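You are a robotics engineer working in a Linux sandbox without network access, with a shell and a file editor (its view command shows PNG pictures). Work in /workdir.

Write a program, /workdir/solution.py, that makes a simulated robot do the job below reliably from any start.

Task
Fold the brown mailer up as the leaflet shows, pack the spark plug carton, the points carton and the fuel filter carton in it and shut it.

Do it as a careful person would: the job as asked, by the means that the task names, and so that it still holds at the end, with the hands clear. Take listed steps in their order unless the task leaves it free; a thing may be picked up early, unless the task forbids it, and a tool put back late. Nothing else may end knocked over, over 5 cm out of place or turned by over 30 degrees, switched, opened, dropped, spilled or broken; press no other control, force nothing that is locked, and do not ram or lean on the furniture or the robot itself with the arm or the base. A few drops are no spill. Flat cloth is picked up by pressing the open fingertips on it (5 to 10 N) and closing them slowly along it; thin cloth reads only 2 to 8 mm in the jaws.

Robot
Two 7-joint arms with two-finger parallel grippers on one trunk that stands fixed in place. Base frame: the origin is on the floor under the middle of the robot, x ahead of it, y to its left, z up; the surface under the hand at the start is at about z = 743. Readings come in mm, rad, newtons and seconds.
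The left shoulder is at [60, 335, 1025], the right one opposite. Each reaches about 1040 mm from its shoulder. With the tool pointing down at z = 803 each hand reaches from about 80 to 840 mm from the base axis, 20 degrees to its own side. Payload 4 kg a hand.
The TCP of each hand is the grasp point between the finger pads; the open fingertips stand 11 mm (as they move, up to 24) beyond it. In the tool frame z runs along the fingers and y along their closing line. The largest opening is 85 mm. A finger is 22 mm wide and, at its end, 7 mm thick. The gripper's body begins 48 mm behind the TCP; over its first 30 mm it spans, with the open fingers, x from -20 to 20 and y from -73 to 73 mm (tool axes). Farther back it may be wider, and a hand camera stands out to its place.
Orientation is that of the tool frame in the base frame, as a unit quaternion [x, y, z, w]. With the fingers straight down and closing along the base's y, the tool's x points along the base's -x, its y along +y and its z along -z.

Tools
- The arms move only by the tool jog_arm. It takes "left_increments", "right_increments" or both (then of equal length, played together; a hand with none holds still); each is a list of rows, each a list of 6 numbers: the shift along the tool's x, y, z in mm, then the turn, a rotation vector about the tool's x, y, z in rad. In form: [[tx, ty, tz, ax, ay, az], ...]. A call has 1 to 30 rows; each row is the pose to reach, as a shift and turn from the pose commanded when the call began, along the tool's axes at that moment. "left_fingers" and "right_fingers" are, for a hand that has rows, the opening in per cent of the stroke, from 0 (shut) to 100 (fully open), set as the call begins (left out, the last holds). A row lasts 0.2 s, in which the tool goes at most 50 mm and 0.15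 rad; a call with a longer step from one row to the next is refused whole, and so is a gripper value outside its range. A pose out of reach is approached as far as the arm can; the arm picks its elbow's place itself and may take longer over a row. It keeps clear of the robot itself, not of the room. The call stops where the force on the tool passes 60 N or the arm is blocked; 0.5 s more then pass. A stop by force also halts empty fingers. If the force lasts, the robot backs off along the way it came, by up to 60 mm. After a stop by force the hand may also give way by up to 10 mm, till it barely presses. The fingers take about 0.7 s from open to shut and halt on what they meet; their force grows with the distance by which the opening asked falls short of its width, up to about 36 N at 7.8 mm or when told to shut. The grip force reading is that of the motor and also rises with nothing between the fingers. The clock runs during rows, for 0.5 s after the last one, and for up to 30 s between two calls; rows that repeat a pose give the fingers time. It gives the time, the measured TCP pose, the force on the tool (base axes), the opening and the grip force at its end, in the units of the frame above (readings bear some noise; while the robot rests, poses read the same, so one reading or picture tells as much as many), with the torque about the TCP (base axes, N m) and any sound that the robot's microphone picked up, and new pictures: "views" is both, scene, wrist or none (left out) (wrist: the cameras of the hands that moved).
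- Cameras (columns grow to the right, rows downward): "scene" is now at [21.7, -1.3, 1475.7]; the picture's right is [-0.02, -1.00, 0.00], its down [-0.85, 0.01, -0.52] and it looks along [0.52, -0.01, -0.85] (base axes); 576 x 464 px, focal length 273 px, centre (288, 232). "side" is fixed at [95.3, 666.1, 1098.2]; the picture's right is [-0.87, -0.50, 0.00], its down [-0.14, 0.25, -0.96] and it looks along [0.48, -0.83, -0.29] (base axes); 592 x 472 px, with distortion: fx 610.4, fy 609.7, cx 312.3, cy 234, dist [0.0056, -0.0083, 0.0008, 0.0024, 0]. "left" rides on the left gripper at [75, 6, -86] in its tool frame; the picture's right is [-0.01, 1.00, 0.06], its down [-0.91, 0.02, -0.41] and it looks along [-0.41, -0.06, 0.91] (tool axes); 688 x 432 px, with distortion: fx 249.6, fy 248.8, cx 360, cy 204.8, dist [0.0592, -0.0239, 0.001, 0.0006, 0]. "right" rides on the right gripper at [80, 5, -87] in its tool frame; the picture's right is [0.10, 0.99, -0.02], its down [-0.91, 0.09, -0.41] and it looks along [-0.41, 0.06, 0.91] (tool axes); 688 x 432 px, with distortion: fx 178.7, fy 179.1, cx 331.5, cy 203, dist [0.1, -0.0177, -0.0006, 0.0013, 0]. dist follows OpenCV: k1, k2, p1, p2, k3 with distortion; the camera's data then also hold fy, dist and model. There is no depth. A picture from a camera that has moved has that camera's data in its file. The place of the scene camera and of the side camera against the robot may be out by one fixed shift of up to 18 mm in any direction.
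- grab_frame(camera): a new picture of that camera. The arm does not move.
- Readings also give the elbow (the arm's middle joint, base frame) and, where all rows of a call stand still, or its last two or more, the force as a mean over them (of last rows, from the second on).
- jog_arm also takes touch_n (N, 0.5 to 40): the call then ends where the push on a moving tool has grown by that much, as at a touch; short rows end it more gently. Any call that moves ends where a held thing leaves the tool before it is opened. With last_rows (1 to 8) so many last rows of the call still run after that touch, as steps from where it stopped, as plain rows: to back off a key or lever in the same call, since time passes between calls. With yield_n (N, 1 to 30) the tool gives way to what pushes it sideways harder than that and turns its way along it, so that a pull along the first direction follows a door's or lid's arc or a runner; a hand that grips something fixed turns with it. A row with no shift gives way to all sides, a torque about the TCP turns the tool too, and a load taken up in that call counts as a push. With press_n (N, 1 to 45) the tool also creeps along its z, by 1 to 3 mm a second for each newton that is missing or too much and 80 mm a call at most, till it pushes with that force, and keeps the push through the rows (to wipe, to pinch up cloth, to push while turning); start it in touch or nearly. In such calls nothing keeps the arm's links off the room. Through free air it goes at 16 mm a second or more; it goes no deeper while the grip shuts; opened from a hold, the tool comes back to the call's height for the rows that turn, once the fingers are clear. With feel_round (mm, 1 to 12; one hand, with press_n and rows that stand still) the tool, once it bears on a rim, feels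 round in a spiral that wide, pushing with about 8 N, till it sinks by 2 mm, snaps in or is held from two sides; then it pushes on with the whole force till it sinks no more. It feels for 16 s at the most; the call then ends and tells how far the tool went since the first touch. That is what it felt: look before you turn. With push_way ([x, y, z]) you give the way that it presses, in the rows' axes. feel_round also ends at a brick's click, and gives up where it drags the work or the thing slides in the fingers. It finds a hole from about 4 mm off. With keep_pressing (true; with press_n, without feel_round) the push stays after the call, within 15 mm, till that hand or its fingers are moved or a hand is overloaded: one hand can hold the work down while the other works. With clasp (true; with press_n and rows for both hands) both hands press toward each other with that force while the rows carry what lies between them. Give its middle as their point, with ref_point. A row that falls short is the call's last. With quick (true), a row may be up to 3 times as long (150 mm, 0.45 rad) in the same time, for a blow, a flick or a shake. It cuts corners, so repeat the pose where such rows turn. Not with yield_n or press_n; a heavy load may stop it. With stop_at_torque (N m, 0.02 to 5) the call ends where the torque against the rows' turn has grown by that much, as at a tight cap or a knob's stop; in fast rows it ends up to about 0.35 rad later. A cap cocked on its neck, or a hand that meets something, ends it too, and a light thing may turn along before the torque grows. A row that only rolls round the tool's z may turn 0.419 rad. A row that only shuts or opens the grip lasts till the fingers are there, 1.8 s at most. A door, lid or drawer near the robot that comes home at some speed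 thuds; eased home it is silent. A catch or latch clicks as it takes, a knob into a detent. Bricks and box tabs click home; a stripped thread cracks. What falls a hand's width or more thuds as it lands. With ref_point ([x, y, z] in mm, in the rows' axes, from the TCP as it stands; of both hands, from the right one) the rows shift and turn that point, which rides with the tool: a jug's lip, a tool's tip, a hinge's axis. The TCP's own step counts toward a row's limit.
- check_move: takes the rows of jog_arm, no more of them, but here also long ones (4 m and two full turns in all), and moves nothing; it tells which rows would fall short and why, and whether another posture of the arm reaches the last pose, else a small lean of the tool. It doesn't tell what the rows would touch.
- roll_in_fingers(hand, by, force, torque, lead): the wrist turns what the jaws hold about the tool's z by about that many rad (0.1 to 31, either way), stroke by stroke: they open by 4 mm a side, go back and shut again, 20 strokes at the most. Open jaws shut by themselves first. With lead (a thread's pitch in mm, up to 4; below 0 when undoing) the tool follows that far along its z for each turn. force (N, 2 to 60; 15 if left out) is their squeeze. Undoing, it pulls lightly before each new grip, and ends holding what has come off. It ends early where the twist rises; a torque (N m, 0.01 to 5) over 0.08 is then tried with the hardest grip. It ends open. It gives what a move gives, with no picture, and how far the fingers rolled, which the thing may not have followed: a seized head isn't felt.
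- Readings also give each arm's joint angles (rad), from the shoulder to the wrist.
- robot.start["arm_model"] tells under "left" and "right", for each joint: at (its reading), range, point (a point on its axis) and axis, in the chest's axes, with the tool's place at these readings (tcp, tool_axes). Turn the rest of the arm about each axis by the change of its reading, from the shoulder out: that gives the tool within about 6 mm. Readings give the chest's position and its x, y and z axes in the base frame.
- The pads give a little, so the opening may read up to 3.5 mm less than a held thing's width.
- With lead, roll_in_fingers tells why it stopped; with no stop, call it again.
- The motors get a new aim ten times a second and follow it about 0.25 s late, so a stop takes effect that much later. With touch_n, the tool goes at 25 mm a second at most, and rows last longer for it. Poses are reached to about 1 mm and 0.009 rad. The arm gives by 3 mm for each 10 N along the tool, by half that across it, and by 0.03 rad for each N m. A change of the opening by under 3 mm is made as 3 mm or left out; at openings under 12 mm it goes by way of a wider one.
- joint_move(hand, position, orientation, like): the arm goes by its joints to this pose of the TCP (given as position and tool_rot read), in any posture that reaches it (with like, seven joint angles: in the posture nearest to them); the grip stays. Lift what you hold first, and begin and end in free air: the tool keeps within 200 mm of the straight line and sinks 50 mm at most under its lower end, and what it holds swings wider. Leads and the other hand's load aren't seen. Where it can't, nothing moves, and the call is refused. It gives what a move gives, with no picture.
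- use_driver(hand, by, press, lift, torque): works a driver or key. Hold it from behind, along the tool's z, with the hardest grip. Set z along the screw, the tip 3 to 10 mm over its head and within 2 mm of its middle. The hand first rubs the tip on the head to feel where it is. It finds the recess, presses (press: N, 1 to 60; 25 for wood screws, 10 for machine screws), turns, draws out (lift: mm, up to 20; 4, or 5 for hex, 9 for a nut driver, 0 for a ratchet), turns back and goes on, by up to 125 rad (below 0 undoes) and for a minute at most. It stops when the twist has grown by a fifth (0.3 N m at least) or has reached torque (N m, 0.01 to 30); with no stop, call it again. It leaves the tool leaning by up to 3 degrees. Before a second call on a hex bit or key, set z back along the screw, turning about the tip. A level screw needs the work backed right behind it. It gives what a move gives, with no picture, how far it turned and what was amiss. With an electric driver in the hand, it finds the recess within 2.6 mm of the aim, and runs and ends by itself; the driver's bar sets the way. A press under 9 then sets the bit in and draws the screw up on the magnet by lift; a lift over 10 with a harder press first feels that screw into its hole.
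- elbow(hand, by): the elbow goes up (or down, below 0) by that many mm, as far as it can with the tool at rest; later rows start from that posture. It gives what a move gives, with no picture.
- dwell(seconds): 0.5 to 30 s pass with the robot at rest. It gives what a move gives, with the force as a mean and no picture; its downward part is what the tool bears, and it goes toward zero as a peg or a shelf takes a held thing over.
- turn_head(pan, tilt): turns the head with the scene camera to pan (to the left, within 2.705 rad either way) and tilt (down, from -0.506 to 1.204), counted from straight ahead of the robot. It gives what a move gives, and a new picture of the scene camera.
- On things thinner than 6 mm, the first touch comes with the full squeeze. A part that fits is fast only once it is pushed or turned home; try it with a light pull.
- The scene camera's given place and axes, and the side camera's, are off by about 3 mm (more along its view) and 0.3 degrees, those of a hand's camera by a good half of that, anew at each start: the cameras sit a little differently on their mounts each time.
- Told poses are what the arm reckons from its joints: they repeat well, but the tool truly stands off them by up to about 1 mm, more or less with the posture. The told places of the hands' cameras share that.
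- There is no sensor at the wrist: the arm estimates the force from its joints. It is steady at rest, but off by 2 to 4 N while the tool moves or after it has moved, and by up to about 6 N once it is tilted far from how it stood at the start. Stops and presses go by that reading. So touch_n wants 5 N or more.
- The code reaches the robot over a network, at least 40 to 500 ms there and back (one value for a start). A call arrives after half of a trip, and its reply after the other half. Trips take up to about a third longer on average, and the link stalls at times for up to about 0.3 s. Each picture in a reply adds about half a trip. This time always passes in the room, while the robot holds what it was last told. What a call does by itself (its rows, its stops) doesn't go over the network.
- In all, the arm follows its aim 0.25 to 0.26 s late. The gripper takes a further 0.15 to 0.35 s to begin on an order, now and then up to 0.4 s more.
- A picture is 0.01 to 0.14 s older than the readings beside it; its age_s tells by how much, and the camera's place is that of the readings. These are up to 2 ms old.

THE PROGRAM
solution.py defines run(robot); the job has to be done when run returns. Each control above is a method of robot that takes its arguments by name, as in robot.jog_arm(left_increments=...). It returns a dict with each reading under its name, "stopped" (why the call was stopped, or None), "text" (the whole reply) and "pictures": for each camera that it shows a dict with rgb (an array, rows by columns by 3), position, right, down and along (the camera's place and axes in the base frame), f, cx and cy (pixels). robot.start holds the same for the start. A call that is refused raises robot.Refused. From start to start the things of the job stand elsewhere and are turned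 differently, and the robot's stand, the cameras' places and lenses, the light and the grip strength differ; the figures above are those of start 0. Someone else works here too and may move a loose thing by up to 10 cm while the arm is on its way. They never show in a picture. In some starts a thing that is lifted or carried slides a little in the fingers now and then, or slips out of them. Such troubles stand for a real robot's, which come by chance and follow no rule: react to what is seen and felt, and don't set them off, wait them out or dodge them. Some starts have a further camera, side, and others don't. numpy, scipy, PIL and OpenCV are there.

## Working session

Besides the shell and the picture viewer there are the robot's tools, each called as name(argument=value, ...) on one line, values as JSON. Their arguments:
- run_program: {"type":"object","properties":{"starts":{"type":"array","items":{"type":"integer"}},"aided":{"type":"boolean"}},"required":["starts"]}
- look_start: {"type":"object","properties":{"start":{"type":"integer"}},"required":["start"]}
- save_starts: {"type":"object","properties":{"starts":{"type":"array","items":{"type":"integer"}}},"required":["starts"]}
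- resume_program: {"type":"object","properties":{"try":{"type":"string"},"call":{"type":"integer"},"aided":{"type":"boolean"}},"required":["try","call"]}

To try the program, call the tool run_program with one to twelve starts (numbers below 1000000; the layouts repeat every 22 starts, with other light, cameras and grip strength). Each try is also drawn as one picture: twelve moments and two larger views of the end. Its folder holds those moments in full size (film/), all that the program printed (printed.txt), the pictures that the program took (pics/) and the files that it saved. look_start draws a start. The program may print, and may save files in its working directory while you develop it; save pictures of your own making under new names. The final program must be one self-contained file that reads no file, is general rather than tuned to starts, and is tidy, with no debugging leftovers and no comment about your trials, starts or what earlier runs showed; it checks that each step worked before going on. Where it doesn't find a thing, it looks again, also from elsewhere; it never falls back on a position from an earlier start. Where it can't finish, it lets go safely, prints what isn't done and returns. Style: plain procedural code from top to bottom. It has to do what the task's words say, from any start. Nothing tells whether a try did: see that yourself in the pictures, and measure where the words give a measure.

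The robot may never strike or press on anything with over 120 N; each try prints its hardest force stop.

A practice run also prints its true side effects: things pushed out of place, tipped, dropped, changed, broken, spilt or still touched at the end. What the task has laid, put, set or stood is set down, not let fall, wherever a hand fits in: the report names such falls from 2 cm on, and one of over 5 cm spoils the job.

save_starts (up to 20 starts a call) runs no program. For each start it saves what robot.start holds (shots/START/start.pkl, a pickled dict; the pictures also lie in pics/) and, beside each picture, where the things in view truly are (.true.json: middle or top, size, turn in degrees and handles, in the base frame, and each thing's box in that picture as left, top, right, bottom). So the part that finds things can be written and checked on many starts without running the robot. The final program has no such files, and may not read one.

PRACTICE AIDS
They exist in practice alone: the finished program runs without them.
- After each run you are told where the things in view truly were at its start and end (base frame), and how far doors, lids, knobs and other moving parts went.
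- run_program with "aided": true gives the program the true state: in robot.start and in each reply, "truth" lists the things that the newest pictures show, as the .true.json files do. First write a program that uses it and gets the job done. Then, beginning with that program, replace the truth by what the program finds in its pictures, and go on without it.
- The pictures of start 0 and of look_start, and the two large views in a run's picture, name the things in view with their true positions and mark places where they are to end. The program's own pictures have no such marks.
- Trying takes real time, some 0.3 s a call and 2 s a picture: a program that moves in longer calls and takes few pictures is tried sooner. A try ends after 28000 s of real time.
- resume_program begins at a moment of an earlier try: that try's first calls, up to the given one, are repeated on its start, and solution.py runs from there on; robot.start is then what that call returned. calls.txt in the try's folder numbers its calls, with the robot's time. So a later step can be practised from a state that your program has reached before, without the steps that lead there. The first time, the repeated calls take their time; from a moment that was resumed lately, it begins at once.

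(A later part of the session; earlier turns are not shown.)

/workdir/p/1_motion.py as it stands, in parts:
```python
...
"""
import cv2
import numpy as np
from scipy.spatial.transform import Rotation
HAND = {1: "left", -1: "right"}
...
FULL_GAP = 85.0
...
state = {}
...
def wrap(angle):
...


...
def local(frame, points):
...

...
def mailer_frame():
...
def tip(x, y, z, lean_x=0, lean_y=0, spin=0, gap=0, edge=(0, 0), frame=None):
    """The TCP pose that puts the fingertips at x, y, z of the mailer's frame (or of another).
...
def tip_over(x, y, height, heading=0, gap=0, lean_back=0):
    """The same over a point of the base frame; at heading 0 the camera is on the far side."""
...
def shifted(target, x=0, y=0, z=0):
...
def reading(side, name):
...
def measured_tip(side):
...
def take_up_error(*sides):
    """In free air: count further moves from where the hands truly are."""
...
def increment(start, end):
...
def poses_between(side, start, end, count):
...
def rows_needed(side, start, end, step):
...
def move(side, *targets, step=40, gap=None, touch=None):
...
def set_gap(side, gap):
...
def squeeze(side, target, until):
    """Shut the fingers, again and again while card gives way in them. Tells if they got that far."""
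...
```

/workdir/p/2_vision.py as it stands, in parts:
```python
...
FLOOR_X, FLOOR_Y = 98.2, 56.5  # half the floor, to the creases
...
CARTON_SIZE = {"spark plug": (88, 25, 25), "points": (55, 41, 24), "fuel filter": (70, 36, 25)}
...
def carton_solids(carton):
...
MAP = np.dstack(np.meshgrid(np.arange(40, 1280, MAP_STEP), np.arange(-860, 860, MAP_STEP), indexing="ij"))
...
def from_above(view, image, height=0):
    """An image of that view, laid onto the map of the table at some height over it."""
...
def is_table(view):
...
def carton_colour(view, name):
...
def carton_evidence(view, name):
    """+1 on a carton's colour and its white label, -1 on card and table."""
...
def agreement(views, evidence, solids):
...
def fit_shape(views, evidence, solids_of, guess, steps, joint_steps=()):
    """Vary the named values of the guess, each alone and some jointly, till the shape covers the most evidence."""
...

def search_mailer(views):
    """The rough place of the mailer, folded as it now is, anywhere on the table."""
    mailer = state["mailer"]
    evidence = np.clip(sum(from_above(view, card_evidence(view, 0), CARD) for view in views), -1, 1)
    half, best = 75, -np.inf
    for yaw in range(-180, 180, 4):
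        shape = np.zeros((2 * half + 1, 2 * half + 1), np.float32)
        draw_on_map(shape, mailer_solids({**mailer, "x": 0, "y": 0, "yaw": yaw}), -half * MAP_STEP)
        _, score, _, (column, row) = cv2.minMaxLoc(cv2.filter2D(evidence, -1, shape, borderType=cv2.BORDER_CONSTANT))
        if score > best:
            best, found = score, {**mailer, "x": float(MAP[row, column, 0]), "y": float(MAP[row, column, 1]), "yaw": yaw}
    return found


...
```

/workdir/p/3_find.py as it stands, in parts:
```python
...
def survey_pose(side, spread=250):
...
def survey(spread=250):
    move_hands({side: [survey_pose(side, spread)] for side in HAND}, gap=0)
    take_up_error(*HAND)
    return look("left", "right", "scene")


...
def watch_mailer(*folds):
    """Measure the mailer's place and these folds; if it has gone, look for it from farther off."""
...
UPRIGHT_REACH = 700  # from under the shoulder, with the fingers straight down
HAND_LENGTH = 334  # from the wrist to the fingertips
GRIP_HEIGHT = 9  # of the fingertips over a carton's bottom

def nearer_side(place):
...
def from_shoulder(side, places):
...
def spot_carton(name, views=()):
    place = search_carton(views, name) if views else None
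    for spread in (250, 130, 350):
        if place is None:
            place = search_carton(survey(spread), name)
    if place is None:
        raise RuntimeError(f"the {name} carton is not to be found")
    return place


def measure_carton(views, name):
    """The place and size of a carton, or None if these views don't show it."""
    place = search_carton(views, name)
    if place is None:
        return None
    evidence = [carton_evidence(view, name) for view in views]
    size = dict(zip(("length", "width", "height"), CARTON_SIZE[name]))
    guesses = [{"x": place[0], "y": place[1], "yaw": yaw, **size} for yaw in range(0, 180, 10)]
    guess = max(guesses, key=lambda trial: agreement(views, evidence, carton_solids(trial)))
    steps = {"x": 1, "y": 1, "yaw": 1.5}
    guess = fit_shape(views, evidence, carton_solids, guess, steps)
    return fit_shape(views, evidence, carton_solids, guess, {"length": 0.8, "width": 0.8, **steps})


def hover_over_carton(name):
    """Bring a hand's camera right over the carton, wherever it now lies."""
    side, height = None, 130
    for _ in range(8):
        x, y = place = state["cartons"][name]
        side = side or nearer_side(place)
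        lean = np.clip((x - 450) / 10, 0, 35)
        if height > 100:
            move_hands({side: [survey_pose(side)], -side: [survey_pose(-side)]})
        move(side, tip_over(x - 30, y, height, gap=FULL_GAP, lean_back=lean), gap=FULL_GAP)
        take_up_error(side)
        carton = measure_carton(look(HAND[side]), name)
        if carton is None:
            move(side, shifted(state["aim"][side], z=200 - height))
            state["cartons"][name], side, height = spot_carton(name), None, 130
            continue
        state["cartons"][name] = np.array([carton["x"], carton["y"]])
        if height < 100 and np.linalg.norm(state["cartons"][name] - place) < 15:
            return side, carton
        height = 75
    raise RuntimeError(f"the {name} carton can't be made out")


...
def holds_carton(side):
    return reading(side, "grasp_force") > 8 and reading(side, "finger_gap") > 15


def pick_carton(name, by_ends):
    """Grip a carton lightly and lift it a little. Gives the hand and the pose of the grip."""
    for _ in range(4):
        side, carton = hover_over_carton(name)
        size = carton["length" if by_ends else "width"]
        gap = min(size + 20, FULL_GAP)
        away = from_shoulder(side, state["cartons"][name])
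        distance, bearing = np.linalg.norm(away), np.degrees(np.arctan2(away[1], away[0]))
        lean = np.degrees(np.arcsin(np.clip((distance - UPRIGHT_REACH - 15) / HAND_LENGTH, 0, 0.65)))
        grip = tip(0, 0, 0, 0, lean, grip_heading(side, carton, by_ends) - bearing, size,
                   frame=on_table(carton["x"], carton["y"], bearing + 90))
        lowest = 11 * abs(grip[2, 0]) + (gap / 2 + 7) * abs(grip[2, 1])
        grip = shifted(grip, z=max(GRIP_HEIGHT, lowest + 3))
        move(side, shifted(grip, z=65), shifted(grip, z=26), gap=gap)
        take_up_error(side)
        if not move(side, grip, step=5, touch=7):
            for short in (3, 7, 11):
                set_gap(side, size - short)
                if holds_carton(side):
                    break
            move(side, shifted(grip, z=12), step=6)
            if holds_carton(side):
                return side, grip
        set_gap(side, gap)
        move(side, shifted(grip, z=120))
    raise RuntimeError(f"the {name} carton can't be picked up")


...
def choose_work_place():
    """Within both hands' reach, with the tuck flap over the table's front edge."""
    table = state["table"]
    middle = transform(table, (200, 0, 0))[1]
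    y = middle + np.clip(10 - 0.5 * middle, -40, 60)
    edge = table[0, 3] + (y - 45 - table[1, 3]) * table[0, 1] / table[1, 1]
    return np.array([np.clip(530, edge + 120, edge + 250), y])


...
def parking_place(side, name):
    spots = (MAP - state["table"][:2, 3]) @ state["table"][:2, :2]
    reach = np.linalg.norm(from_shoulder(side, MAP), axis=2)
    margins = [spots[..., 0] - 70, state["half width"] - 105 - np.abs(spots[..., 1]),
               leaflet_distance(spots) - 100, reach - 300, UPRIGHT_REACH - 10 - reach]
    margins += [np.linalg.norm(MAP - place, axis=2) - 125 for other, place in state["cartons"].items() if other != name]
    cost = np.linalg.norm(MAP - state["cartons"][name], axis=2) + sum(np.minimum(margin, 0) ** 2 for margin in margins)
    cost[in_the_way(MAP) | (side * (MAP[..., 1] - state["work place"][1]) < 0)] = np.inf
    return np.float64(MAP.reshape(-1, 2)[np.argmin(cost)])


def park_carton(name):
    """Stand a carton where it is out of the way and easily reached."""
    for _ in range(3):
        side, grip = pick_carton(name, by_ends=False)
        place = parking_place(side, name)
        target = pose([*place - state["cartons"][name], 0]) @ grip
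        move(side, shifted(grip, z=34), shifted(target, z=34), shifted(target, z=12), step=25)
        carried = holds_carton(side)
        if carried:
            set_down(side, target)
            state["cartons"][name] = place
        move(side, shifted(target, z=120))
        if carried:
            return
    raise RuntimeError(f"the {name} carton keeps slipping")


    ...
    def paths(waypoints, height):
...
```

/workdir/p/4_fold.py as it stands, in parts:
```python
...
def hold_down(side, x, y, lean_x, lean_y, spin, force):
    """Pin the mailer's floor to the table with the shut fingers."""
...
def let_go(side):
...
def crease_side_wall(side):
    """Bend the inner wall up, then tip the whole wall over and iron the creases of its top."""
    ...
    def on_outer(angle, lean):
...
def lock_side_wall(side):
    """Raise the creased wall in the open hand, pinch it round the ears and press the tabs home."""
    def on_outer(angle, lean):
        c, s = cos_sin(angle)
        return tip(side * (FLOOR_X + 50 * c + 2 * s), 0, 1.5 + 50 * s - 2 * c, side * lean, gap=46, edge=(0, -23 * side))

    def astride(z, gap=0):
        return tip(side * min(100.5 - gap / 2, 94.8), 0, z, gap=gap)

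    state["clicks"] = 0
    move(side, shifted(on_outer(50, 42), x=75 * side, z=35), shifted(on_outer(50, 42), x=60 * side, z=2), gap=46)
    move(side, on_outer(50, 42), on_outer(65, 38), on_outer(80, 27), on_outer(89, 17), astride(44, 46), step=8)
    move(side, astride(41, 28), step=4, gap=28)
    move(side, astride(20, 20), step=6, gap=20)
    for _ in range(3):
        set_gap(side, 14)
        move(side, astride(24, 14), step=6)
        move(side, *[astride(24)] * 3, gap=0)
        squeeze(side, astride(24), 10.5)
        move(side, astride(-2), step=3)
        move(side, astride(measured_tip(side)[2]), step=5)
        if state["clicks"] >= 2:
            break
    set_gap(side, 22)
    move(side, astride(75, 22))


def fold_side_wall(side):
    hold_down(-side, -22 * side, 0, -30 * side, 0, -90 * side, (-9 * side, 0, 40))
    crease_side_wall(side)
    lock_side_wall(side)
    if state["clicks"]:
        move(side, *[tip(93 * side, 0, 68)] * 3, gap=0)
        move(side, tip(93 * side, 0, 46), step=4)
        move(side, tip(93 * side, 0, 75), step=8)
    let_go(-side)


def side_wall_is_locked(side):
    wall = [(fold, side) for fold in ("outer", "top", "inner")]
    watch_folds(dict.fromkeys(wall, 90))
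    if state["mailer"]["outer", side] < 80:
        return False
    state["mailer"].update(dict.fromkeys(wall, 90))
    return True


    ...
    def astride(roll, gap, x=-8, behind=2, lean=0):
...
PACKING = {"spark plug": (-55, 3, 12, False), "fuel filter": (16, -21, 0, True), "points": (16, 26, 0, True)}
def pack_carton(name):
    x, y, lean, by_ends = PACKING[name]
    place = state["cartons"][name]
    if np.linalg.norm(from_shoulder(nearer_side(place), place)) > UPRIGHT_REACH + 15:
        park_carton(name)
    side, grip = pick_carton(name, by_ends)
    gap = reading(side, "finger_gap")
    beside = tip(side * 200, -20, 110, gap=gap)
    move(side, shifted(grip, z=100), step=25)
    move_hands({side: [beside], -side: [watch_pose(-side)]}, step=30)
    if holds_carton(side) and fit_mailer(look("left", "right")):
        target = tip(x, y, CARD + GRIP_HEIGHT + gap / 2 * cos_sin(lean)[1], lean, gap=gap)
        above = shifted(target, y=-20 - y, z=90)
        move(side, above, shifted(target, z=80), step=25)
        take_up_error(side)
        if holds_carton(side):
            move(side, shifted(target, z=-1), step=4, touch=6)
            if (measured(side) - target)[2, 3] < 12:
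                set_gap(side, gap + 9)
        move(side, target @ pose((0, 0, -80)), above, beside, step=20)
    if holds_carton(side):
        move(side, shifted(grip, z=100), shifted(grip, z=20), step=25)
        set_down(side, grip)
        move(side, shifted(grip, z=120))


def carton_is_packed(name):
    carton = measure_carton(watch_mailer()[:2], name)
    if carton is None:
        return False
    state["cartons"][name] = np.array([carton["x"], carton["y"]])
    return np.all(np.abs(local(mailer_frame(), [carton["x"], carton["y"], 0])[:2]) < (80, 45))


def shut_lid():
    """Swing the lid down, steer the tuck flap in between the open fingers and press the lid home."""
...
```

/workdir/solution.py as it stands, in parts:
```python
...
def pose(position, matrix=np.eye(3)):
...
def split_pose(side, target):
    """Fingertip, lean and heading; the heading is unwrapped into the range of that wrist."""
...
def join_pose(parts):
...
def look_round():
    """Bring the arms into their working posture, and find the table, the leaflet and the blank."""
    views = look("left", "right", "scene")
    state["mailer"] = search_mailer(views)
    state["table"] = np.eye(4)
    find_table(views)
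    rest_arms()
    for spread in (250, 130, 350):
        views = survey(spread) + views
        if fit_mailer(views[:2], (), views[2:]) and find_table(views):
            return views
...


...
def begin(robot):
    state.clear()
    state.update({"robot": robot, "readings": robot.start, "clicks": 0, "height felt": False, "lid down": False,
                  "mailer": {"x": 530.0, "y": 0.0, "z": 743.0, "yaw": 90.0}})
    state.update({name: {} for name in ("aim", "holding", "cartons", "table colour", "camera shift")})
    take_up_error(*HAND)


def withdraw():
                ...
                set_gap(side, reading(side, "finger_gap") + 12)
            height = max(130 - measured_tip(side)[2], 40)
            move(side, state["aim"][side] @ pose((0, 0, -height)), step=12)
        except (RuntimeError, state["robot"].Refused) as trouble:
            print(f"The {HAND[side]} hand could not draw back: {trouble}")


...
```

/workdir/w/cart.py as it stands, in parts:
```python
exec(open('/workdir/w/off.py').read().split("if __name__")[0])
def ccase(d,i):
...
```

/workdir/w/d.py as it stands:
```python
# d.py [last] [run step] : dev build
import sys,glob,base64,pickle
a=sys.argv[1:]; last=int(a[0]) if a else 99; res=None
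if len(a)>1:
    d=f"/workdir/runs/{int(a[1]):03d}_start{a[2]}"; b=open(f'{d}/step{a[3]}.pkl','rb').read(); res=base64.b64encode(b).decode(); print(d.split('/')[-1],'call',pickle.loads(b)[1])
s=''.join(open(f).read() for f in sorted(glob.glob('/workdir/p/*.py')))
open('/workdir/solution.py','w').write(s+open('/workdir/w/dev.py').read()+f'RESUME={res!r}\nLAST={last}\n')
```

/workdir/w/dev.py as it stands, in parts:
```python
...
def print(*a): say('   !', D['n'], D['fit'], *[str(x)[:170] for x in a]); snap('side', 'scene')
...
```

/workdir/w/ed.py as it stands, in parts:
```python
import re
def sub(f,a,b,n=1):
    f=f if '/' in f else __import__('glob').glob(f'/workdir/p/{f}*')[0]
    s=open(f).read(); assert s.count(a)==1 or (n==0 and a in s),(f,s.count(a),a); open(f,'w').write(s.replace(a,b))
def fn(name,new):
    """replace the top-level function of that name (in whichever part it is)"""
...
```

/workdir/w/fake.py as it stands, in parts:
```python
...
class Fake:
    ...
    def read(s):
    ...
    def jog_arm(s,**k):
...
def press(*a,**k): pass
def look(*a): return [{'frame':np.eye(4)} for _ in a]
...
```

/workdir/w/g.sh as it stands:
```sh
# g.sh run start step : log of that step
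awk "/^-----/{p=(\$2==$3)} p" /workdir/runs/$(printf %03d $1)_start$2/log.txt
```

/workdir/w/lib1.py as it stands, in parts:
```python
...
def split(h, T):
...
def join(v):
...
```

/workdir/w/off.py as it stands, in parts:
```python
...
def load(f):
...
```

```bash
cd /workdir && grep -rh "out of reach" runs/064_start19/calls.txt | cut -c1-600 | head -3; ls runs/064_start19 | head -40; sh w/g.sh 64 19 13 | cut -c1-330 | head -24
```

```text
calls.txt
film
film.png
fits.pkl
log.txt
pics
printed.txt
solution.py
step0.pkl
step1.pkl
step10.pkl
step11.pkl
step12.pkl
step13.pkl
step2.pkl
step3.pkl
step4.pkl
step5.pkl
step6.pkl
step7.pkl
step8.pkl
step9.pkl
sum.txt
----- 13 shut the lid
484 shut_lid:1239 l(104,-11,69) F(-1,-2,1)  
485 shut_lid:1241 l(104,-10,59) F(0,2,16)  
486 press:203 l(103,-10,59) F(2,5,29)  
487 press:203 l(103,-10,59) F(0,0,30)  
488 shut_lid:1245 r(-16,165,91) F(2,-1,-1)  
489 shut_lid:1247 r(-15,6,100) F(3,0,3)  lid=53
490 shut_lid:1251 r(-15,-10,103) F(2,1,1) g20/0  lid=60 tuck=63
491 shut_lid:1251 r(-15,-20,104) F(3,0,1) g40/0  lid=62
492 shut_lid:1251 r(-15,-29,102) F(2,2,2) g58/1  lid=54
493 shut_lid:1254 r(-15,-31,97) F(1,-2,2) g58/1  tuck=70 lid=56
494 shut_lid:1254 r(-15,-27,96) F(3,-2,2) g50/2  tuck=91
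495 shut_lid:1254 r(-15,-23,97) F(2,-2,4) g41/2  tuck=110 lid=58
496 shut_lid:1255 r(-15,-26,83) F(4,-4,3) g41/2 J4=0.04 J6=1.94 right hand out of reach, approached as far as the arm can: row 5 (row 5: joint 4 at its end (1 is at the shoulder); short by 6.0 mm and 0.052 rad) tuck=113 lid=67
##    ! 496  Broke off trying to shut the lid: a move fell short: out of reach
499 withdraw:1319 r(-15,-26,83) F(1,1,0) g53/0 J4=0.04 J6=1.94  tuck=102
500 withdraw:1321 r(-18,-26,92) F(2,-1,-1) g53/0 J4=0.03 J6=1.95 right hand out of reach, approached as far as the arm can: row 2 (row 2: joint 4 at its end (1 is at the shoulder); short by 13.0 mm and 0.0 rad) tuck=97 lid=60
##    ! 500  The right hand could not draw back: a move fell short: out of reach
503 withdraw:1321 l(130,-5,108) F(-1,-1,0)  [566,67,734,90,0] s[564,9,747,180,0] p[539,82,748,89,0] f[587,80,748,90,0] tuck=89
504 go:483 l(236,8,230) F(1,-2,-2) r(-18,-27,91) F(0,1,1) g53/0 J4=0.03 J6=1.95  [563,67,734,89,0] f[585,81,748,90,0] tuck=85
505 go:483 l(236,8,230) F(1,-1,-1) r(-265,12,230) F(2,0,3) g53/0  [600,61,734,100,0] s[611,3,747,-170,0] p[572,71,748,100,0] f[620,78,748,102,0] tuck=65
506 close_vie:552 l(236,9,230) F(1,-2,0) r(-263,15,230) F(4,0,2)  
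507 go:483 l(236,9,230) F(1,-2,0) r(-263,14,230) F(4,1,2)  
508 go:483 l(236,8,230) F(1,-2,0) r(-264,13,230) F(3,1,0)  
```

```bash
cd /workdir && cp -r p w/p_064 && cat > /tmp/e1.py <<'EOF'
import sys; sys.path.insert(0,'/workdir/w')
from ed import *

# ---- motion: tolerate small shortfalls
sub('1','import cv2\nimport numpy','import re\n\nimport cv2\nimport numpy')
fn('move_hands','''
def halted_row(reply):
    """The row in which a call ended for a harmless reason, or None."""
    slip = re.search(r"stopped in row (\\d+).*left the tool", reply["text"])
    if slip:
        return int(slip[1]) - 1
    short = re.search(r"out of reach.*?row (\\d+).*short by ([\\d.]+) mm", reply["text"])
    return int(short[1]) if short and not reply["stopped"] and float(short[2]) <= 10 else None


def move_hands(paths, step=40, gap=None, touch=None):
    """Move hands together through their lists of poses, by step mm a row. Tells if a touch ended it."""
    rows = {side: [state["aim"][side]] for side in paths}
    for targets in zip(*paths.values()):
        count = max(rows_needed(side, rows[side][-1], target, step) for side, target in zip(paths, targets))
        for side, target in zip(paths, targets):
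            rows[side] += poses_between(side, rows[side][-1], target, count)[1:]
    done, total, halts = 1, max(map(len, rows.values())), 0
    while done < total:
        orders = {} if touch is None else {"touch_n": touch}
        for side in paths:
            batch = rows[side][done:done + 30]
            orders[HAND[side] + "_increments"] = [increment(state["aim"][side], row).tolist() for row in batch]
            if gap is not None:
                orders[HAND[side] + "_fingers"] = float(np.clip(100 * gap / FULL_GAP, 0, 100))
        reply = state["readings"] = state["robot"].jog_arm(**orders)
        state["clicks"] += reply["text"].count("click")
        if not reply["stopped"] and "out of reach" not in reply["text"]:
            done = min(done + 30, total)
            state["aim"].update({side: rows[side][done - 1] for side in paths})
            continue
        take_up_error(*(HAND if reply["stopped"] else paths))
        touched, rows_done = "as much as was asked" in reply["text"], rows_before_halt(reply)
        if not touched and (rows_done is None or halts == 5):
            raise RuntimeError("a move fell short: " + (reply["stopped"] or "out of reach"))
        # A stop slackens both hands, so one that holds the mailer down has to press again.
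        for side in set(state["holding"]) - set(paths):
            press(side, state["holding"][side])
        if touched:
            return True
        done, halts = done + rows_done, halts + 1
    return False
'''.replace('def halted_row(reply):\n    """The row in which a call ended for a harmless reason, or None."""','def rows_before_halt(reply):\n    """How many rows are done, if the call ended for a harmless reason; else None."""'))

# ---- cartons: limited search
fn('search_carton','''
def search_carton(views, name, near=(0, 0), radius=np.inf):
    """The rough place of a carton on the table, by its colour, or None."""
    spots = table_spots()
    within = ((np.abs(spots[..., 0] - 300) < 290) & (np.abs(spots[..., 1]) < state["half width"] - 40)
              & (np.linalg.norm(MAP - near, axis=2) < radius))
    colour = sum(from_above(view, carton_colour(view, name), 18) for view in views) * within
    bare = sum(from_above(view, is_table(view), 18) for view in views)
    _, score, _, (column, row) = cv2.minMaxLoc(cv2.GaussianBlur(colour, (0, 0), 4) * (bare < 0.9))
    return np.float64(MAP[row, column]) if score > 0.12 else None
''')
sub('2','def search_mailer(views):','''def table_spots():
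    """The map's cells, counted from the middle of the table's front edge."""
    return (MAP - state["table"][:2, 3]) @ state["table"][:2, :2]


def search_mailer(views):''')
sub('3','    spots = (MAP - state["table"][:2, 3]) @ state["table"][:2, :2]\n','    spots = table_spots()\n')
fn('measure_carton','''
def measure_carton(views, name, near, radius):
    """The place and size of a carton near some point, or None if these views don't show it there."""
    place = search_carton(views, name, near, radius)
    if place is None:
        return None
    evidence = [carton_evidence(view, name) for view in views]
    size = dict(zip(("length", "width", "height"), CARTON_SIZE[name]))
    guesses = [{"x": place[0], "y": place[1], "yaw": yaw, **size} for yaw in range(0, 180, 10)]
    carton = max(guesses, key=lambda trial: agreement(views, evidence, carton_solids(trial)))
    steps = {"x": 1, "y": 1, "yaw": 1.5}
    carton = fit_shape(views, evidence, carton_solids, carton, steps)
    carton = fit_shape(views, evidence, carton_solids, carton, {"length": 0.8, "width": 0.8, **steps})
    if carton["width"] > carton["length"]:
        carton.update(length=carton["width"], width=carton["length"], yaw=carton["yaw"] + 90)
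    return carton if 0.5 < carton["length"] / size["length"] < 1.4 else None
''')
sub('3','return reading(side, "grasp_force") > 8 and','return reading(side, "grasp_force") > 5 and')
sub('3','''            for short in (3, 7, 11):
                set_gap(side, size - short)
                if holds_carton(side):
                    break''','''            for short in (3, 6.1, 9.2, 12.3):
                set_gap(side, size - short)
                if reading(side, "grasp_force") > 10:
                    break''')
sub('3','np.clip(530, edge + 120, edge + 250)','np.clip(530, edge + 100, edge + 250)')

# ---- side wall
sub('4','    state["clicks"] = 0\n    move(side, shifted(on_outer(50, 42)','    move(side, shifted(on_outer(50, 42)')
sub('4','''        squeeze(side, astride(24), 10.5)
''','''        if not squeeze(side, astride(24), 10.5):
            squeeze(side, astride(measured_tip(side)[2] + 5), 10.5)
''')
fn('fold_side_wall','''
def fold_side_wall(side):
    hold_down(-side, -22 * side, 0, -30 * side, 0, -90 * side, (-9 * side, 0, 40))
    if state["mailer"].get(("outer", side), 0) < 80:
        state["clicks"] = 0
        crease_side_wall(side)
    lock_side_wall(side)
    move(side, *[tip(93 * side, 0, 68)] * 3, gap=0)
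    move(side, tip(93 * side, 0, 46), step=4)
    move(side, tip(93 * side, 0, 75), step=8)
    let_go(-side)
''')
sub('4','    if state["mailer"]["outer", side] < 80:\n','    if state["mailer"]["outer", side] < 80 or not state["clicks"]:\n')
EOF
python /tmp/e1.py && grep -h "left the tool" -r runs/064_start20/calls.txt | head -2 | cut -c1-300; grep -rh "left the tool" runs/04*/printed.txt runs/04*/log.txt 2>/dev/null | head -3 | cut -c1-300; head -c 1500 runs/064_start20/calls.txt
```

```text
19  l(96,-0,87) F(0.6,-1.5,0.1) g22 stopped in row 2 (left hand): the held thing left the tool; the commanded pose is now the measured one [534,31,737 y92 t0] Rinner=40 Router=51 Rtop=54
8  l(93,1,30) F(0.8,-0.5,0.5) g16 stopped in row 4 (left hand): the held thing left the tool; the commanded pose is now the measured one [535,32,737 y92 t0] Rbe=89 Rinner=89 Rtop=79
19  l(89,-0,73) F(-0.3,-2.8,-0.9) g22 stopped in row 2 (left hand): the held thing left the tool; the commanded pose is now the measured one [529,29,737 y95 t0] back=87 front=74 Rbe=85 Rfe=92 Rinner=2 Router=12 Rtop=92
1 0.1 s grab_frame
2 0.4 s grab_frame
3 0.7 s grab_frame
4 9.2 s joint_move
5 17.1 s joint_move
6 18.6 s jog_arm
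7 18.8 s grab_frame
8 19.1 s grab_frame
9 19.3 s grab_frame
10 20.6 s jog_arm
11 22.0 s jog_arm
12 22.1 s grab_frame
13 23.3 s jog_arm
14 23.5 s grab_frame
15 26.1 s jog_arm
16 27.9 s jog_arm
17 29.6 s jog_arm
18 31.2 s jog_arm
19 32.5 s jog_arm
20 34.8 s jog_arm
21 36.2 s jog_arm
22 37.9 s jog_arm
23 39.3 s jog_arm
24 41.8 s jog_arm
25 44.0 s jog_arm
26 44.1 s grab_frame
27 45.3 s jog_arm
28 45.5 s grab_frame
29 47.6 s jog_arm
30 49.5 s jog_arm
31 52.0 s jog_arm
32 53.6 s jog_arm
33 54.9 s jog_arm
34 57.5 s jog_arm
35 59.0 s jog_arm
36 60.6 s jog_arm
37 62.1 s jog_arm
38 64.2 s jog_arm
39 65.8 s jog_arm
40 66.0 s grab_frame
41 67.2 s jog_arm
42 67.3 s grab_frame
43 69.2 s jog_arm
44 71.1 s jog_arm
45 72.9 s jog_arm
46 74.4 s jog_arm
47 75.6 s jog_arm
48 78.2 s jog_arm
49 79.7 s jog_arm
50 81.3 s jog_arm
51 82.8 s jog_arm
52 85.2 s jog_arm
53 85.3 s grab_frame
54 85.6 s grab_frame
55 85.8 s grab_frame
56 88.4 s jog_arm
57 89.4 s jog_arm
58 91.6 s jog_arm
59 92.6 s jog_arm
60 98.5 s jog_arm
61 99.5 s jog_arm
62 101.2 s jog_arm
63 103.7 s jog_arm
64 103.8 s grab_frame
65 104.1 s grab_frame
66 104.3 s grab_frame
67 107.3 s jog_arm
68 108.5 s jog_arm
69 110.4 s jog_arm
70 111.5 s jog_arm
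71 115.3 s jog_arm
72 116.4 s jog_arm
73 118.0 s jog_arm
74 119.9 s jog_arm
75 120.1 s grab_frame
76 120.3 s grab_frame
77 120.6 s grab_frame
78 123.0 s jog_arm
79 124.1 s jog_arm
80 1
```

```bash
cd /workdir && cat > /tmp/e2.py <<'EOF'
import sys; sys.path.insert(0,'/workdir/w')
from ed import *
fn('hover_over_carton','''
def tray_distance(place):
    """How far a place lies outside the folded tray; below 0 within it."""
    x, y, _ = local(mailer_frame(), [*place, 0])
    return max(abs(x) - FLOOR_X, -FLOOR_Y - y) if "back" in state["mailer"] else np.inf


def hover_pose(place, height):
    if tray_distance(place) < HAND_ROOM:
        x, y, _ = local(mailer_frame(), [*place, 0])
        return tip(x, min(y + 30, 10), max(height, 110), gap=FULL_GAP)
    return tip_over(place[0] - 30, place[1], height, gap=FULL_GAP, lean_back=np.clip((place[0] - 450) / 10, 0, 35))


def hover_over_carton(name):
    """Bring a hand's camera right over the carton, wherever it now lies."""
    side, height = None, 130
    for _ in range(8):
        place = state["cartons"][name]
        side = side or nearer_side(place)
        if height > 100:
            move_hands({side: [survey_pose(side)], -side: [survey_pose(-side)]})
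        move(side, hover_pose(place, height), gap=FULL_GAP)
        take_up_error(side)
        carton = measure_carton(look(HAND[side]), name, place, 200)
        if carton is None:
            move(side, shifted(state["aim"][side], z=200 - height))
            state["cartons"][name], side, height = spot_carton(name), None, 130
            continue
        state["cartons"][name] = np.array([carton["x"], carton["y"]])
        if height < 100 and np.linalg.norm(state["cartons"][name] - place) < 15:
            return side, carton
        height = 75
    raise RuntimeError(f"the {name} carton can't be made out")


def grip_lean(side, place):
    """The lean that keeps the hand off the tray's walls or lets it reach far, and the way it leans back from."""
    outward, room = place - mailer_frame()[:2, 3], tray_distance(place)
    if room < 0:
        return 0.22 * np.linalg.norm(outward), outward
    if room < HAND_ROOM:
        return (HAND_ROOM - room) / 3, -outward
    away = from_shoulder(side, place)
    return np.degrees(np.arcsin(np.clip((np.linalg.norm(away) - UPRIGHT_REACH - 15) / HAND_LENGTH, 0, 0.65))), away
''')
sub('3','GRIP_HEIGHT = 9  # of','HAND_ROOM = 90  # that the open hand needs beside the tray\nGRIP_HEIGHT = 9  # of')
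sub('3','''        size = carton["length" if by_ends else "width"]
        gap = min(size + 20, FULL_GAP)
        away = from_shoulder(side, state["cartons"][name])
        distance, bearing = np.linalg.norm(away), np.degrees(np.arctan2(away[1], away[0]))
        lean = np.degrees(np.arcsin(np.clip((distance - UPRIGHT_REACH - 15) / HAND_LENGTH, 0, 0.65)))
''','''        if tray_distance(state["cartons"][name]) < 0:  # there the fingers have room only lengthwise
            by_ends = name != "spark plug" and abs(wrap(2 * (carton["yaw"] - state["mailer"]["yaw"]))) < 90
        size = carton["length" if by_ends else "width"]
        gap = min(size + 20, FULL_GAP)
        lean, away = grip_lean(side, state["cartons"][name])
        bearing = np.degrees(np.arctan2(away[1], away[0]))
''')
sub('3','''        move(side, shifted(grip, z=34), shifted(target, z=34), shifted(target, z=12), step=25)
''','''        lift = 100 if tray_distance(state["cartons"][name]) < HAND_ROOM else 34
        move(side, shifted(grip, z=lift), shifted(target, z=lift), shifted(target, z=12), step=25)
''')
sub('4','''    if np.linalg.norm(from_shoulder(nearer_side(place), place)) > UPRIGHT_REACH + 15:
''','''    if grip_lean(nearer_side(place), place)[0] > 0:
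''')
fn('carton_is_packed','''
def carton_is_packed(name):
    views = watch_mailer()
    carton = measure_carton(views[:2], name, mailer_frame()[:2, 3], FLOOR_X + HAND_ROOM + 20)
    if carton is None:
        return False
    state["cartons"][name] = np.array([carton["x"], carton["y"]])
    return np.linalg.norm(local(mailer_frame(), [carton["x"], carton["y"], 0])[:2] - PACKING[name][:2]) < 18
''')
EOF
python /tmp/e2.py && cat > /tmp/c1.py <<'EOF'
from multiprocessing import Pool
def one(d):
    out=[]
    F=pickle.load(open(d+'/fits.pkl','rb'))
    for i,f in enumerate(F):
        if isinstance(f[2],str) and len(f[5])==2:
            try:
                V,name,t=ccase(d,i)
            except Exception as e:
                out.append('ERR'); continue
            c=measure_carton(V,name,mailer_frame()[:2,3],208)
            tr=local(mailer_frame(),t['centre'])[:2]-PACKING[name][:2]
            out.append(name[0]+(' None' if c is None else ' %.0f,%.0f'%tuple(local(mailer_frame(),[c['x'],c['y'],0])[:2]-PACKING[name][:2]))+' (%.0f,%.0f)'%tuple(tr))
    return d.split('/')[-1]+' '+' | '.join(out)
with Pool(4) as p:
    for o in p.map(one,sorted(glob.glob('/workdir/runs/06[2-4]*'))): print(o)
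EOF
nproc; timeout 550 python w/cart.py "$(cat /tmp/c1.py)"
```

```text
2
062_start0 s -7,-4 (-2,-1) | p -5,-3 (-2,-2) | f -2,-4 (0,-2)
062_start1 s -9,-4 (-2,-3) | p -1,-1 (0,-0) | f -1,-4 (1,-1)
062_start2 s 0,-5 (-1,-1) | p -1,-2 (-3,-0) | f -1,-2 (-2,-1)
062_start3 s 0,-8 (-2,-2) | p 12,-46 (9,-44) | f None (-424,107) | f None (-424,108) | f None (-424,108)
062_start6 s 0,-2 (0,-0) | p 1,-3 (1,-1) | f -1,-3 (-0,1)
062_start7 s -5,-2 (-2,2) | p -2,-1 (-0,0) | f -2,-4 (0,-1)
062_start8 
063_start10 s -5,-4 (-3,-1) | p 0,-2 (0,-1) | f -1,-3 (-2,-2)
063_start11 s -11,-5 (-2,0) | p -3,-4 (-0,0) | f -3,-6 (-2,-4)
063_start12 s -5,-3 (-3,-2) | p -1,-4 (-0,-2) | f -3,-2 (-0,-0)
063_start15 s 8,-5 (2,2) | p 3,-3 (0,-1) | f 2,-5 (-1,-3)
063_start19 
063_start3 s 0,-9 (-1,-2) | p 3,-0 (1,-0) | f 1,-6 (-1,-3)
063_start8 s -3,-1 (-2,-0) | p -3,-1 (-1,0) | f -2,-3 (-1,-0)
063_start9 s -3,-2 (-2,0) | p 0,-2 (-1,-2) | f 2,-5 (-0,-1)
064_start13 s -4,-5 (-2,-3) | p -4,1 (0,1) | f -2,-3 (1,-2)
064_start14 s -7,-1 (-2,-1) | p -1,-2 (1,-0) | f -1,-3 (0,-0)
064_start16 s -5,-3 (-2,-1) | p -2,-3 (-0,-1) | f -2,-3 (-1,-1)
064_start17 s -3,-6 (-2,-2) | p -1,-3 (-1,-2) | f 2,-1 (-1,1)
064_start18 s -0,-9 (-0,-2) | p 3,-4 (-0,-2) | f None (-275,-172) | f None (-275,-172) | f None (-274,-173)
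064_start19 s -7,-7 (-0,-2) | p -1,-1 (-0,0) | f -1,-5 (-2,-1)
064_start20 s -2,-6 (-1,-1) | p 0,0 (-0,0) | f -1,-3 (-3,-2)
064_start21 s -5,-6 (-0,-1) | p 2,-3 (-0,-1) | f 1,-3 (0,-1)
```

```bash
cd /workdir && cat > /tmp/e3.py <<'EOF'
import sys; sys.path.insert(0,'/workdir/w')
from ed import *
sub('4','''            height = max(130 - measured_tip(side)[2], 40)
            move(side, state["aim"][side] @ pose((0, 0, -height)), step=12)
''','''            back = state["aim"][side] @ pose((0, 0, -max(130 - measured_tip(side)[2], 40)))
            more_upright = join_pose(split_pose(side, back) * (1, 1, 1, 0.5, 0.5, 1))
            move(side, more_upright, step=12)
            move(side, shifted(more_upright, z=max(210 - measured_tip(side)[2], 0)), survey_pose(side))
''')
sub('3','    state["table"] = np.eye(4)\n','')
sub('4','''"mailer": {"x": 530.0, "y": 0.0, "z": 743.0, "yaw": 90.0}})''','''"mailer": {"x": 530.0, "y": 0.0, "z": 743.0, "yaw": 90.0}, "table": np.eye(4)})''')
EOF
python /tmp/e3.py
python w/d.py && python -c "
import ast;ast.parse(open('/workdir/solution.py').read())" && python -m pyflakes solution.py 2>&1 | head; sed -n 1,200p w/fake.py | grep -n "def sim" -A22 | cut -c1-200
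```

```text
python3.13: No module named pyflakes
44:def sim(x,y,clear=False,tabley=None,fresh=False,n=99):
45-    state['camera shift']={}
46-    state.update({'mailer':{'x':x,'y':y,'z':740.,'yaw':90.},'table':pose((0,y if tabley is None else tabley,0)),'aim':{},'holding':{},'clicks':0,'work place':np.array([x,y])})
47-    q={h:np.array(ELBOW_IN) for h in HAND.values()}
48-    print(x,y)
49-    R=state['robot']=Fake(q); state['readings']=R.read(); take_up_error(*HAND); low=[]
50-    for s in HAND: take_posture(s,survey_pose(s),ELBOW_IN)
51-    for what,step,check,*a in ([("true",true_up_cameras,lambda:0)]+JOB[1:10]+JOB[-1:])[:n]:
52-        R.both=[]; close_views(); R.rec=[]; R.both=[]
53-        if fresh:
54-            for s in HAND: take_posture(s,watch_pose(s),ELBOW_IN)
55-        step(*a); check(*a); o=f'{what:26s}'
56-        for h in q:
57-            Q=np.array([r[1] for r in R.rec if r[0]==h]); E=np.array([ik.fk(h,v)[1][3] for v in Q])
58-            rg=np.array(ik.M[h]['range']); m=np.minimum(Q-rg[:,0],rg[:,1]-Q).min(0)
59-            o+=f" | el {E[:,1].min():.0f}..{E[:,1].max():.0f} j1 {Q[:,0].min():.1f}..{Q[:,0].max():.1f} j2>{Q[:,1].min():.2f} "+' '.join(f'J{i+1}:{v:.2f}' for i,v in enumerate(m) if v<0.25)
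60-        D=[]
61-        for b in R.both[::3]:
62-            A={}
63-            for h in b:
64-                T,P,_=ik.fk(h,b[h]); A[h]=np.vstack([np.linspace(u,v,14) for u,v in ((P[1],P[3]),(P[3],P[5]),(P[5],T[:3,3]-100*T[:3,2]))])
65-            d=lambda U,V: np.linalg.norm(U[:,None]-V,axis=2).min()
66-            D.append((d(A['left'],A['right']),d(np.vstack(list(A.values())),np.linspace((0,0,1025),(0,0,1500),20))))
```

run_program(starts=[18,19,25,30,40,41,45,53,56,60,70,80], aided=true)

```text
start 18: the program ran to its end; ended at 1092 s after 542 calls; force stops 0; side effects: none; picture: runs/065_start18/film.png
truly, at the start (base frame, mm): brown mailer middle [440.0, 31.0, 736.0], turned -104.0 degrees; spark plug carton middle [674.0, -297.0, 748.0], turned -139.0 degrees; brown mailer inside top [444.0, 30.0, 738.0], turned -104.0 degrees; points carton middle [400.0, 430.0, 746.0], turned 8.0 degrees; fuel filter carton middle [669.0, -206.0, 747.0], turned 155.0 degrees; brown mailer left inner wall middle [486.0, 217.0, 736.0], turned to 0.0 degrees (shut 90.0, open 0.0); brown mailer left wall top middle [478.0, 187.0, 736.0], turned to 0.0 degrees (shut 90.0, open 0.0); brown mailer left outer wall middle [470.0, 155.0, 736.0], turned to -0.0 degrees (shut 90.0, open 0.0); brown mailer left back ear middle [550.0, 127.0, 736.0], turned to 0.0 degrees (shut 90.0, open 0.0); brown mailer left front ear middle [387.0, 168.0, 736.0], turned to -0.0 degrees (shut 90.0, open 0.0); brown mailer right back ear middle [493.0, -105.0, 736.0], turned to 0.0 degrees (shut 90.0, open 0.0); brown mailer right lid wing middle [579.0, -115.0, 736.0], turned to 0.0 degrees (shut 90.0, open 0.0); brown mailer right inner wall middle [394.0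, -155.0, 736.0], turned to 0.0 degrees (shut 90.0, open 0.0); brown mailer right wall top middle [401.0, -124.0, 736.0], turned to 0.0 degrees (shut 90.0, open 0.0); brown mailer right outer wall middle [409.0, -92.0, 736.0], turned to -0.0 degrees (shut 90.0, open 0.0); brown mailer left lid wing middle [631.0, 95.0, 736.0], turned to 0.0 degrees (shut 90.0, open 0.0)
truly, at the end (base frame, mm): brown mailer left wall top middle [540.0, -71.0, 794.0], turned to 92.9 degrees (shut 90.0, open 0.0); brown mailer right wall top middle [524.0, 118.0, 794.0], turned to 92.7 degrees (shut 90.0, open 0.0); brown mailer left outer wall middle [540.0, -75.0, 766.0], turned to 89.5 degrees (shut 90.0, open 0.0); brown mailer right outer wall middle [524.0, 122.0, 766.0], turned to 89.5 degrees (shut 90.0, open 0.0); brown mailer left lid wing middle [539.0, -60.0, 771.0], turned to 98.4 degrees (shut 90.0, open 0.0); brown mailer right lid wing middle [524.0, 107.0, 771.0], turned to 98.4 degrees (shut 90.0, open 0.0); brown mailer left inner wall middle [540.0, -67.0, 765.0], turned to 86.3 degrees (shut 90.0, open 0.0); brown mailer right inner wall middle [524.0, 115.0, 765.0], turned to 86.5 degrees (shut 90.0, open 0.0); brown mailer lid middle [532.0, 24.0, 792.0], turned to 91.2 degrees (shut 90.0, open 0.0); brown mailer back wall middle [476.0, 19.0, 765.0], turned to 91.1 degrees (shut 90.0, open 0.0); brown mailer tuck flap middle [586.0, 28.0, 764.0], turned to 88.3 degrees (shut 90.0, open 0.0); brown mailer front wall middle [589.0, 28.0, 765.0], turned to 89.3 degrees (shut 90.0, open 0.0); leaflet middle [889.0, 38.0, 867.0], turned -87.0 degrees
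truly, parts that move: brown mailer left inner wall turns from 90 (shut) to 0 (open) degrees: 0 at the start, 0 to 108.2 on the way, 86.3 at the end; brown mailer left wall top turns from 90 (shut) to 0 (open) degrees: 0 at the start, 0 to 98.5 on the way, 92.9 at the end; brown mailer left outer wall turns from 90 (shut) to 0 (open) degrees: -0 at the start, -0 to 90.5 on the way, 89.5 at the end; brown mailer left back ear turns from 90 (shut) to 0 (open) degrees: 0 at the start, -78.5 to 162.7 on the way, 89.5 at the end; brown mailer left front ear turns from 90 (shut) to 0 (open) degrees: -0 at the start, -77.3 to 163.3 on the way, 89.5 at the end; brown mailer right back ear turns from 90 (shut) to 0 (open) degrees: 0 at the start, -78.5 to 162.5 on the way, 89.5 at the end; brown mailer right lid wing turns from 90 (shut) to 0 (open) degrees: 0 at the start, 0 to 172 on the way, 98.4 at the end; brown mailer right inner wall turns from 90 (shut) to 0 (open) degrees: 0 at the start, 0 to 109.9 on the way, 86.5 at the end

start 19: the program ran to its end; ended at 921 s after 523 calls; force stops 0; side effects: none; picture: runs/065_start19/film.png
truly, at the start (base frame, mm): brown mailer middle [625.0, 1.0, 734.0], turned 88.0 degrees; spark plug carton middle [628.0, 432.0, 744.0], turned 163.0 degrees; brown mailer inside top [621.0, 1.0, 736.0], turned 88.0 degrees; points carton middle [882.0, -221.0, 745.0], turned 72.0 degrees; fuel filter carton middle [601.0, -294.0, 745.0], turned 161.0 degrees; brown mailer right back ear middle [544.0, 123.0, 734.0], turned to 0.0 degrees (shut 90.0, open 0.0); brown mailer right lid wing middle [458.0, 114.0, 734.0], turned to 0.0 degrees (shut 90.0, open 0.0); brown mailer right wall top middle [629.0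, 161.0, 734.0], turned to 0.0 degrees (shut 90.0, open 0.0); brown mailer right outer wall middle [628.0, 128.0, 734.0], turned to -0.0 degrees (shut 90.0, open 0.0); brown mailer right inner wall middle [630.0, 192.0, 734.0], turned to 0.0 degrees (shut 90.0, open 0.0); brown mailer back wall middle [539.0, 3.0, 734.0], turned to -0.0 degrees (shut 90.0, open 0.0); brown mailer lid middle [455.0, 6.0, 734.0], turned to -0.0 degrees (shut 90.0, open 0.0); brown mailer right front ear middle [712.0, 118.0, 734.0], turned to -0.0 degrees (shut 90.0, open 0.0); brown mailer tuck flap middle [375.0, 8.0, 734.0], turned to -0.0 degrees (shut 90.0, open 0.0); brown mailer left back ear middle [537.0, -116.0, 734.0], turned to 0.0 degrees (shut 90.0, open 0.0); brown mailer left inner wall middle [619.0, -191.0, 734.0], turned to 0.0 degrees (shut 90.0, open 0.0)
truly, at the end (base frame, mm): brown mailer middle [550.0, 65.0, 734.0], turned 91.0 degrees; brown mailer right wall top middle [548.0, 160.0, 792.0], turned to 92.7 degrees (shut 90.0, open 0.0); brown mailer left wall top middle [552.0, -30.0, 792.0], turned to 92.7 degrees (shut 90.0, open 0.0); brown mailer right outer wall middle [548.0, 163.0, 763.0], turned to 89.5 degrees (shut 90.0, open 0.0); brown mailer left outer wall middle [552.0, -34.0, 763.0], turned to 89.5 degrees (shut 90.0, open 0.0); brown mailer right lid wing middle [548.0, 149.0, 769.0], turned to 97.7 degrees (shut 90.0, open 0.0); brown mailer right inner wall middle [548.0, 156.0, 763.0], turned to 86.6 degrees (shut 90.0, open 0.0); brown mailer left lid wing middle [551.0, -19.0, 769.0], turned to 98.0 degrees (shut 90.0, open 0.0); brown mailer left inner wall middle [551.0, -26.0, 763.0], turned to 86.5 degrees (shut 90.0, open 0.0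); brown mailer right front ear middle [580.0, 161.0, 762.0], turned to 89.7 degrees (shut 90.0, open 0.0); brown mailer lid middle [549.0, 65.0, 790.0], turned to 91.2 degrees (shut 90.0, open 0.0); brown mailer back wall middle [494.0, 64.0, 763.0], turned to 91.2 degrees (shut 90.0, open 0.0); brown mailer tuck flap middle [604.0, 66.0, 762.0], turned to 88.4 degrees (shut 90.0, open 0.0); brown mailer front wall middle [607.0, 66.0, 763.0], turned to 89.2 degrees (shut 90.0, open 0.0)
truly, parts that move: brown mailer right back ear turns from 90 (shut) to 0 (open) degrees: 0 at the start, -78.1 to 161.7 on the way, 89.5 at the end; brown mailer right lid wing turns from 90 (shut) to 0 (open) degrees: 0 at the start, -0.1 to 172 on the way, 97.7 at the end; brown mailer right wall top turns from 90 (shut) to 0 (open) degrees: 0 at the start, 0 to 94 on the way, 92.7 at the end; brown mailer right outer wall turns from 90 (shut) to 0 (open) degrees: -0 at the start, -0 to 90.6 on the way, 89.5 at the end; brown mailer right inner wall turns from 90 (shut) to 0 (open) degrees: 0 at the start, 0 to 109.7 on the way, 86.6 at the end; brown mailer back wall turns from 90 (shut) to 0 (open) degrees: -0 at the start, -0 to 160.8 on the way, 91.2 at the end; brown mailer lid turns from 90 (shut) to 0 (open) degrees: -0 at the start, -82.7 to 91.2 on the way, 91.2 at the end; brown mailer right front ear turns from 90 (shut) to 0 (open) degrees: -0 at the start, -78.7 to 164.3 on the way, 89.7 at the end

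start 25: the program ran to its end; ended at 1057 s after 543 calls; force stops 0; side effects: none; picture: runs/065_start25/film.png
truly, at the start (base frame, mm): brown mailer middle [504.0, -95.0, 736.0], turned -61.0 degrees; spark plug carton middle [685.0, -265.0, 748.0], turned -114.0 degrees; brown mailer inside top [507.0, -93.0, 738.0], turned -61.0 degrees; points carton middle [758.0, 365.0, 747.0], turned 172.0 degrees; fuel filter carton middle [452.0, -339.0, 748.0], turned 142.0 degrees; brown mailer right front ear middle [487.0, -240.0, 736.0], turned to -0.0 degrees (shut 90.0, open 0.0); brown mailer left inner wall middle [412.0, 73.0, 736.0], turned to 0.0 degrees (shut 90.0, open 0.0); brown mailer left wall top middle [427.0, 46.0, 736.0], turned to 0.0 degrees (shut 90.0, open 0.0); brown mailer left outer wall middle [443.0, 17.0, 736.0], turned to -0.0 degrees (shut 90.0, open 0.0); brown mailer left back ear middle [520.0, 51.0, 736.0], turned to 0.0 degrees (shut 90.0, open 0.0); brown mailer right wall top middle [580.0, -235.0, 736.0], turned to 0.0 degrees (shut 90.0, open 0.0); brown mailer right inner wall middle [595.0, -263.0, 736.0], turned to 0.0 degrees (shut 90.0, open 0.0); brown mailer right outer wall middle [565.0, -207.0, 736.0], turned to -0.0 degrees (shut 90.0, open 0.0); brown mailer left lid wing middle [602.0, 81.0, 736.0], turned to 0.0 degrees (shut 90.0, open 0.0); brown mailer left front ear middle [373.0, -30.0, 736.0], turned to -0.0 degrees (shut 90.0, open 0.0); brown mailer front wall middle [429.0, -136.0, 736.0], turned to 0.0 degrees (shut 90.0, open 0.0)
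truly, at the end (base frame, mm): brown mailer left wall top middle [534.0, -71.0, 794.0], turned to 93.7 degrees (shut 90.0, open 0.0); brown mailer right wall top middle [532.0, 119.0, 794.0], turned to 94.2 degrees (shut 90.0, open 0.0); brown mailer left outer wall middle [534.0, -74.0, 766.0], turned to 89.5 degrees (shut 90.0, open 0.0); brown mailer right outer wall middle [532.0, 123.0, 766.0], turned to 89.5 degrees (shut 90.0, open 0.0); brown mailer left lid wing middle [534.0, -60.0, 771.0], turned to 98.1 degrees (shut 90.0, open 0.0); brown mailer right lid wing middle [531.0, 108.0, 771.0], turned to 97.7 degrees (shut 90.0, open 0.0); brown mailer left inner wall middle [534.0, -67.0, 765.0], turned to 85.5 degrees (shut 90.0, open 0.0); brown mailer right inner wall middle [532.0, 116.0, 765.0], turned to 85.1 degrees (shut 90.0, open 0.0); brown mailer right front ear middle [564.0, 120.0, 764.0], turned to 89.5 degrees (shut 90.0, open 0.0); brown mailer lid middle [533.0, 24.0, 792.0], turned to 91.2 degrees (shut 90.0, open 0.0); brown mailer back wall middle [477.0, 23.0, 766.0], turned to 91.2 degrees (shut 90.0, open 0.0); brown mailer tuck flap middle [587.0, 25.0, 764.0], turned to 88.4 degrees (shut 90.0, open 0.0); brown mailer front wall middle [590.0, 25.0, 765.0], turned to 89.2 degrees (shut 90.0, open 0.0)
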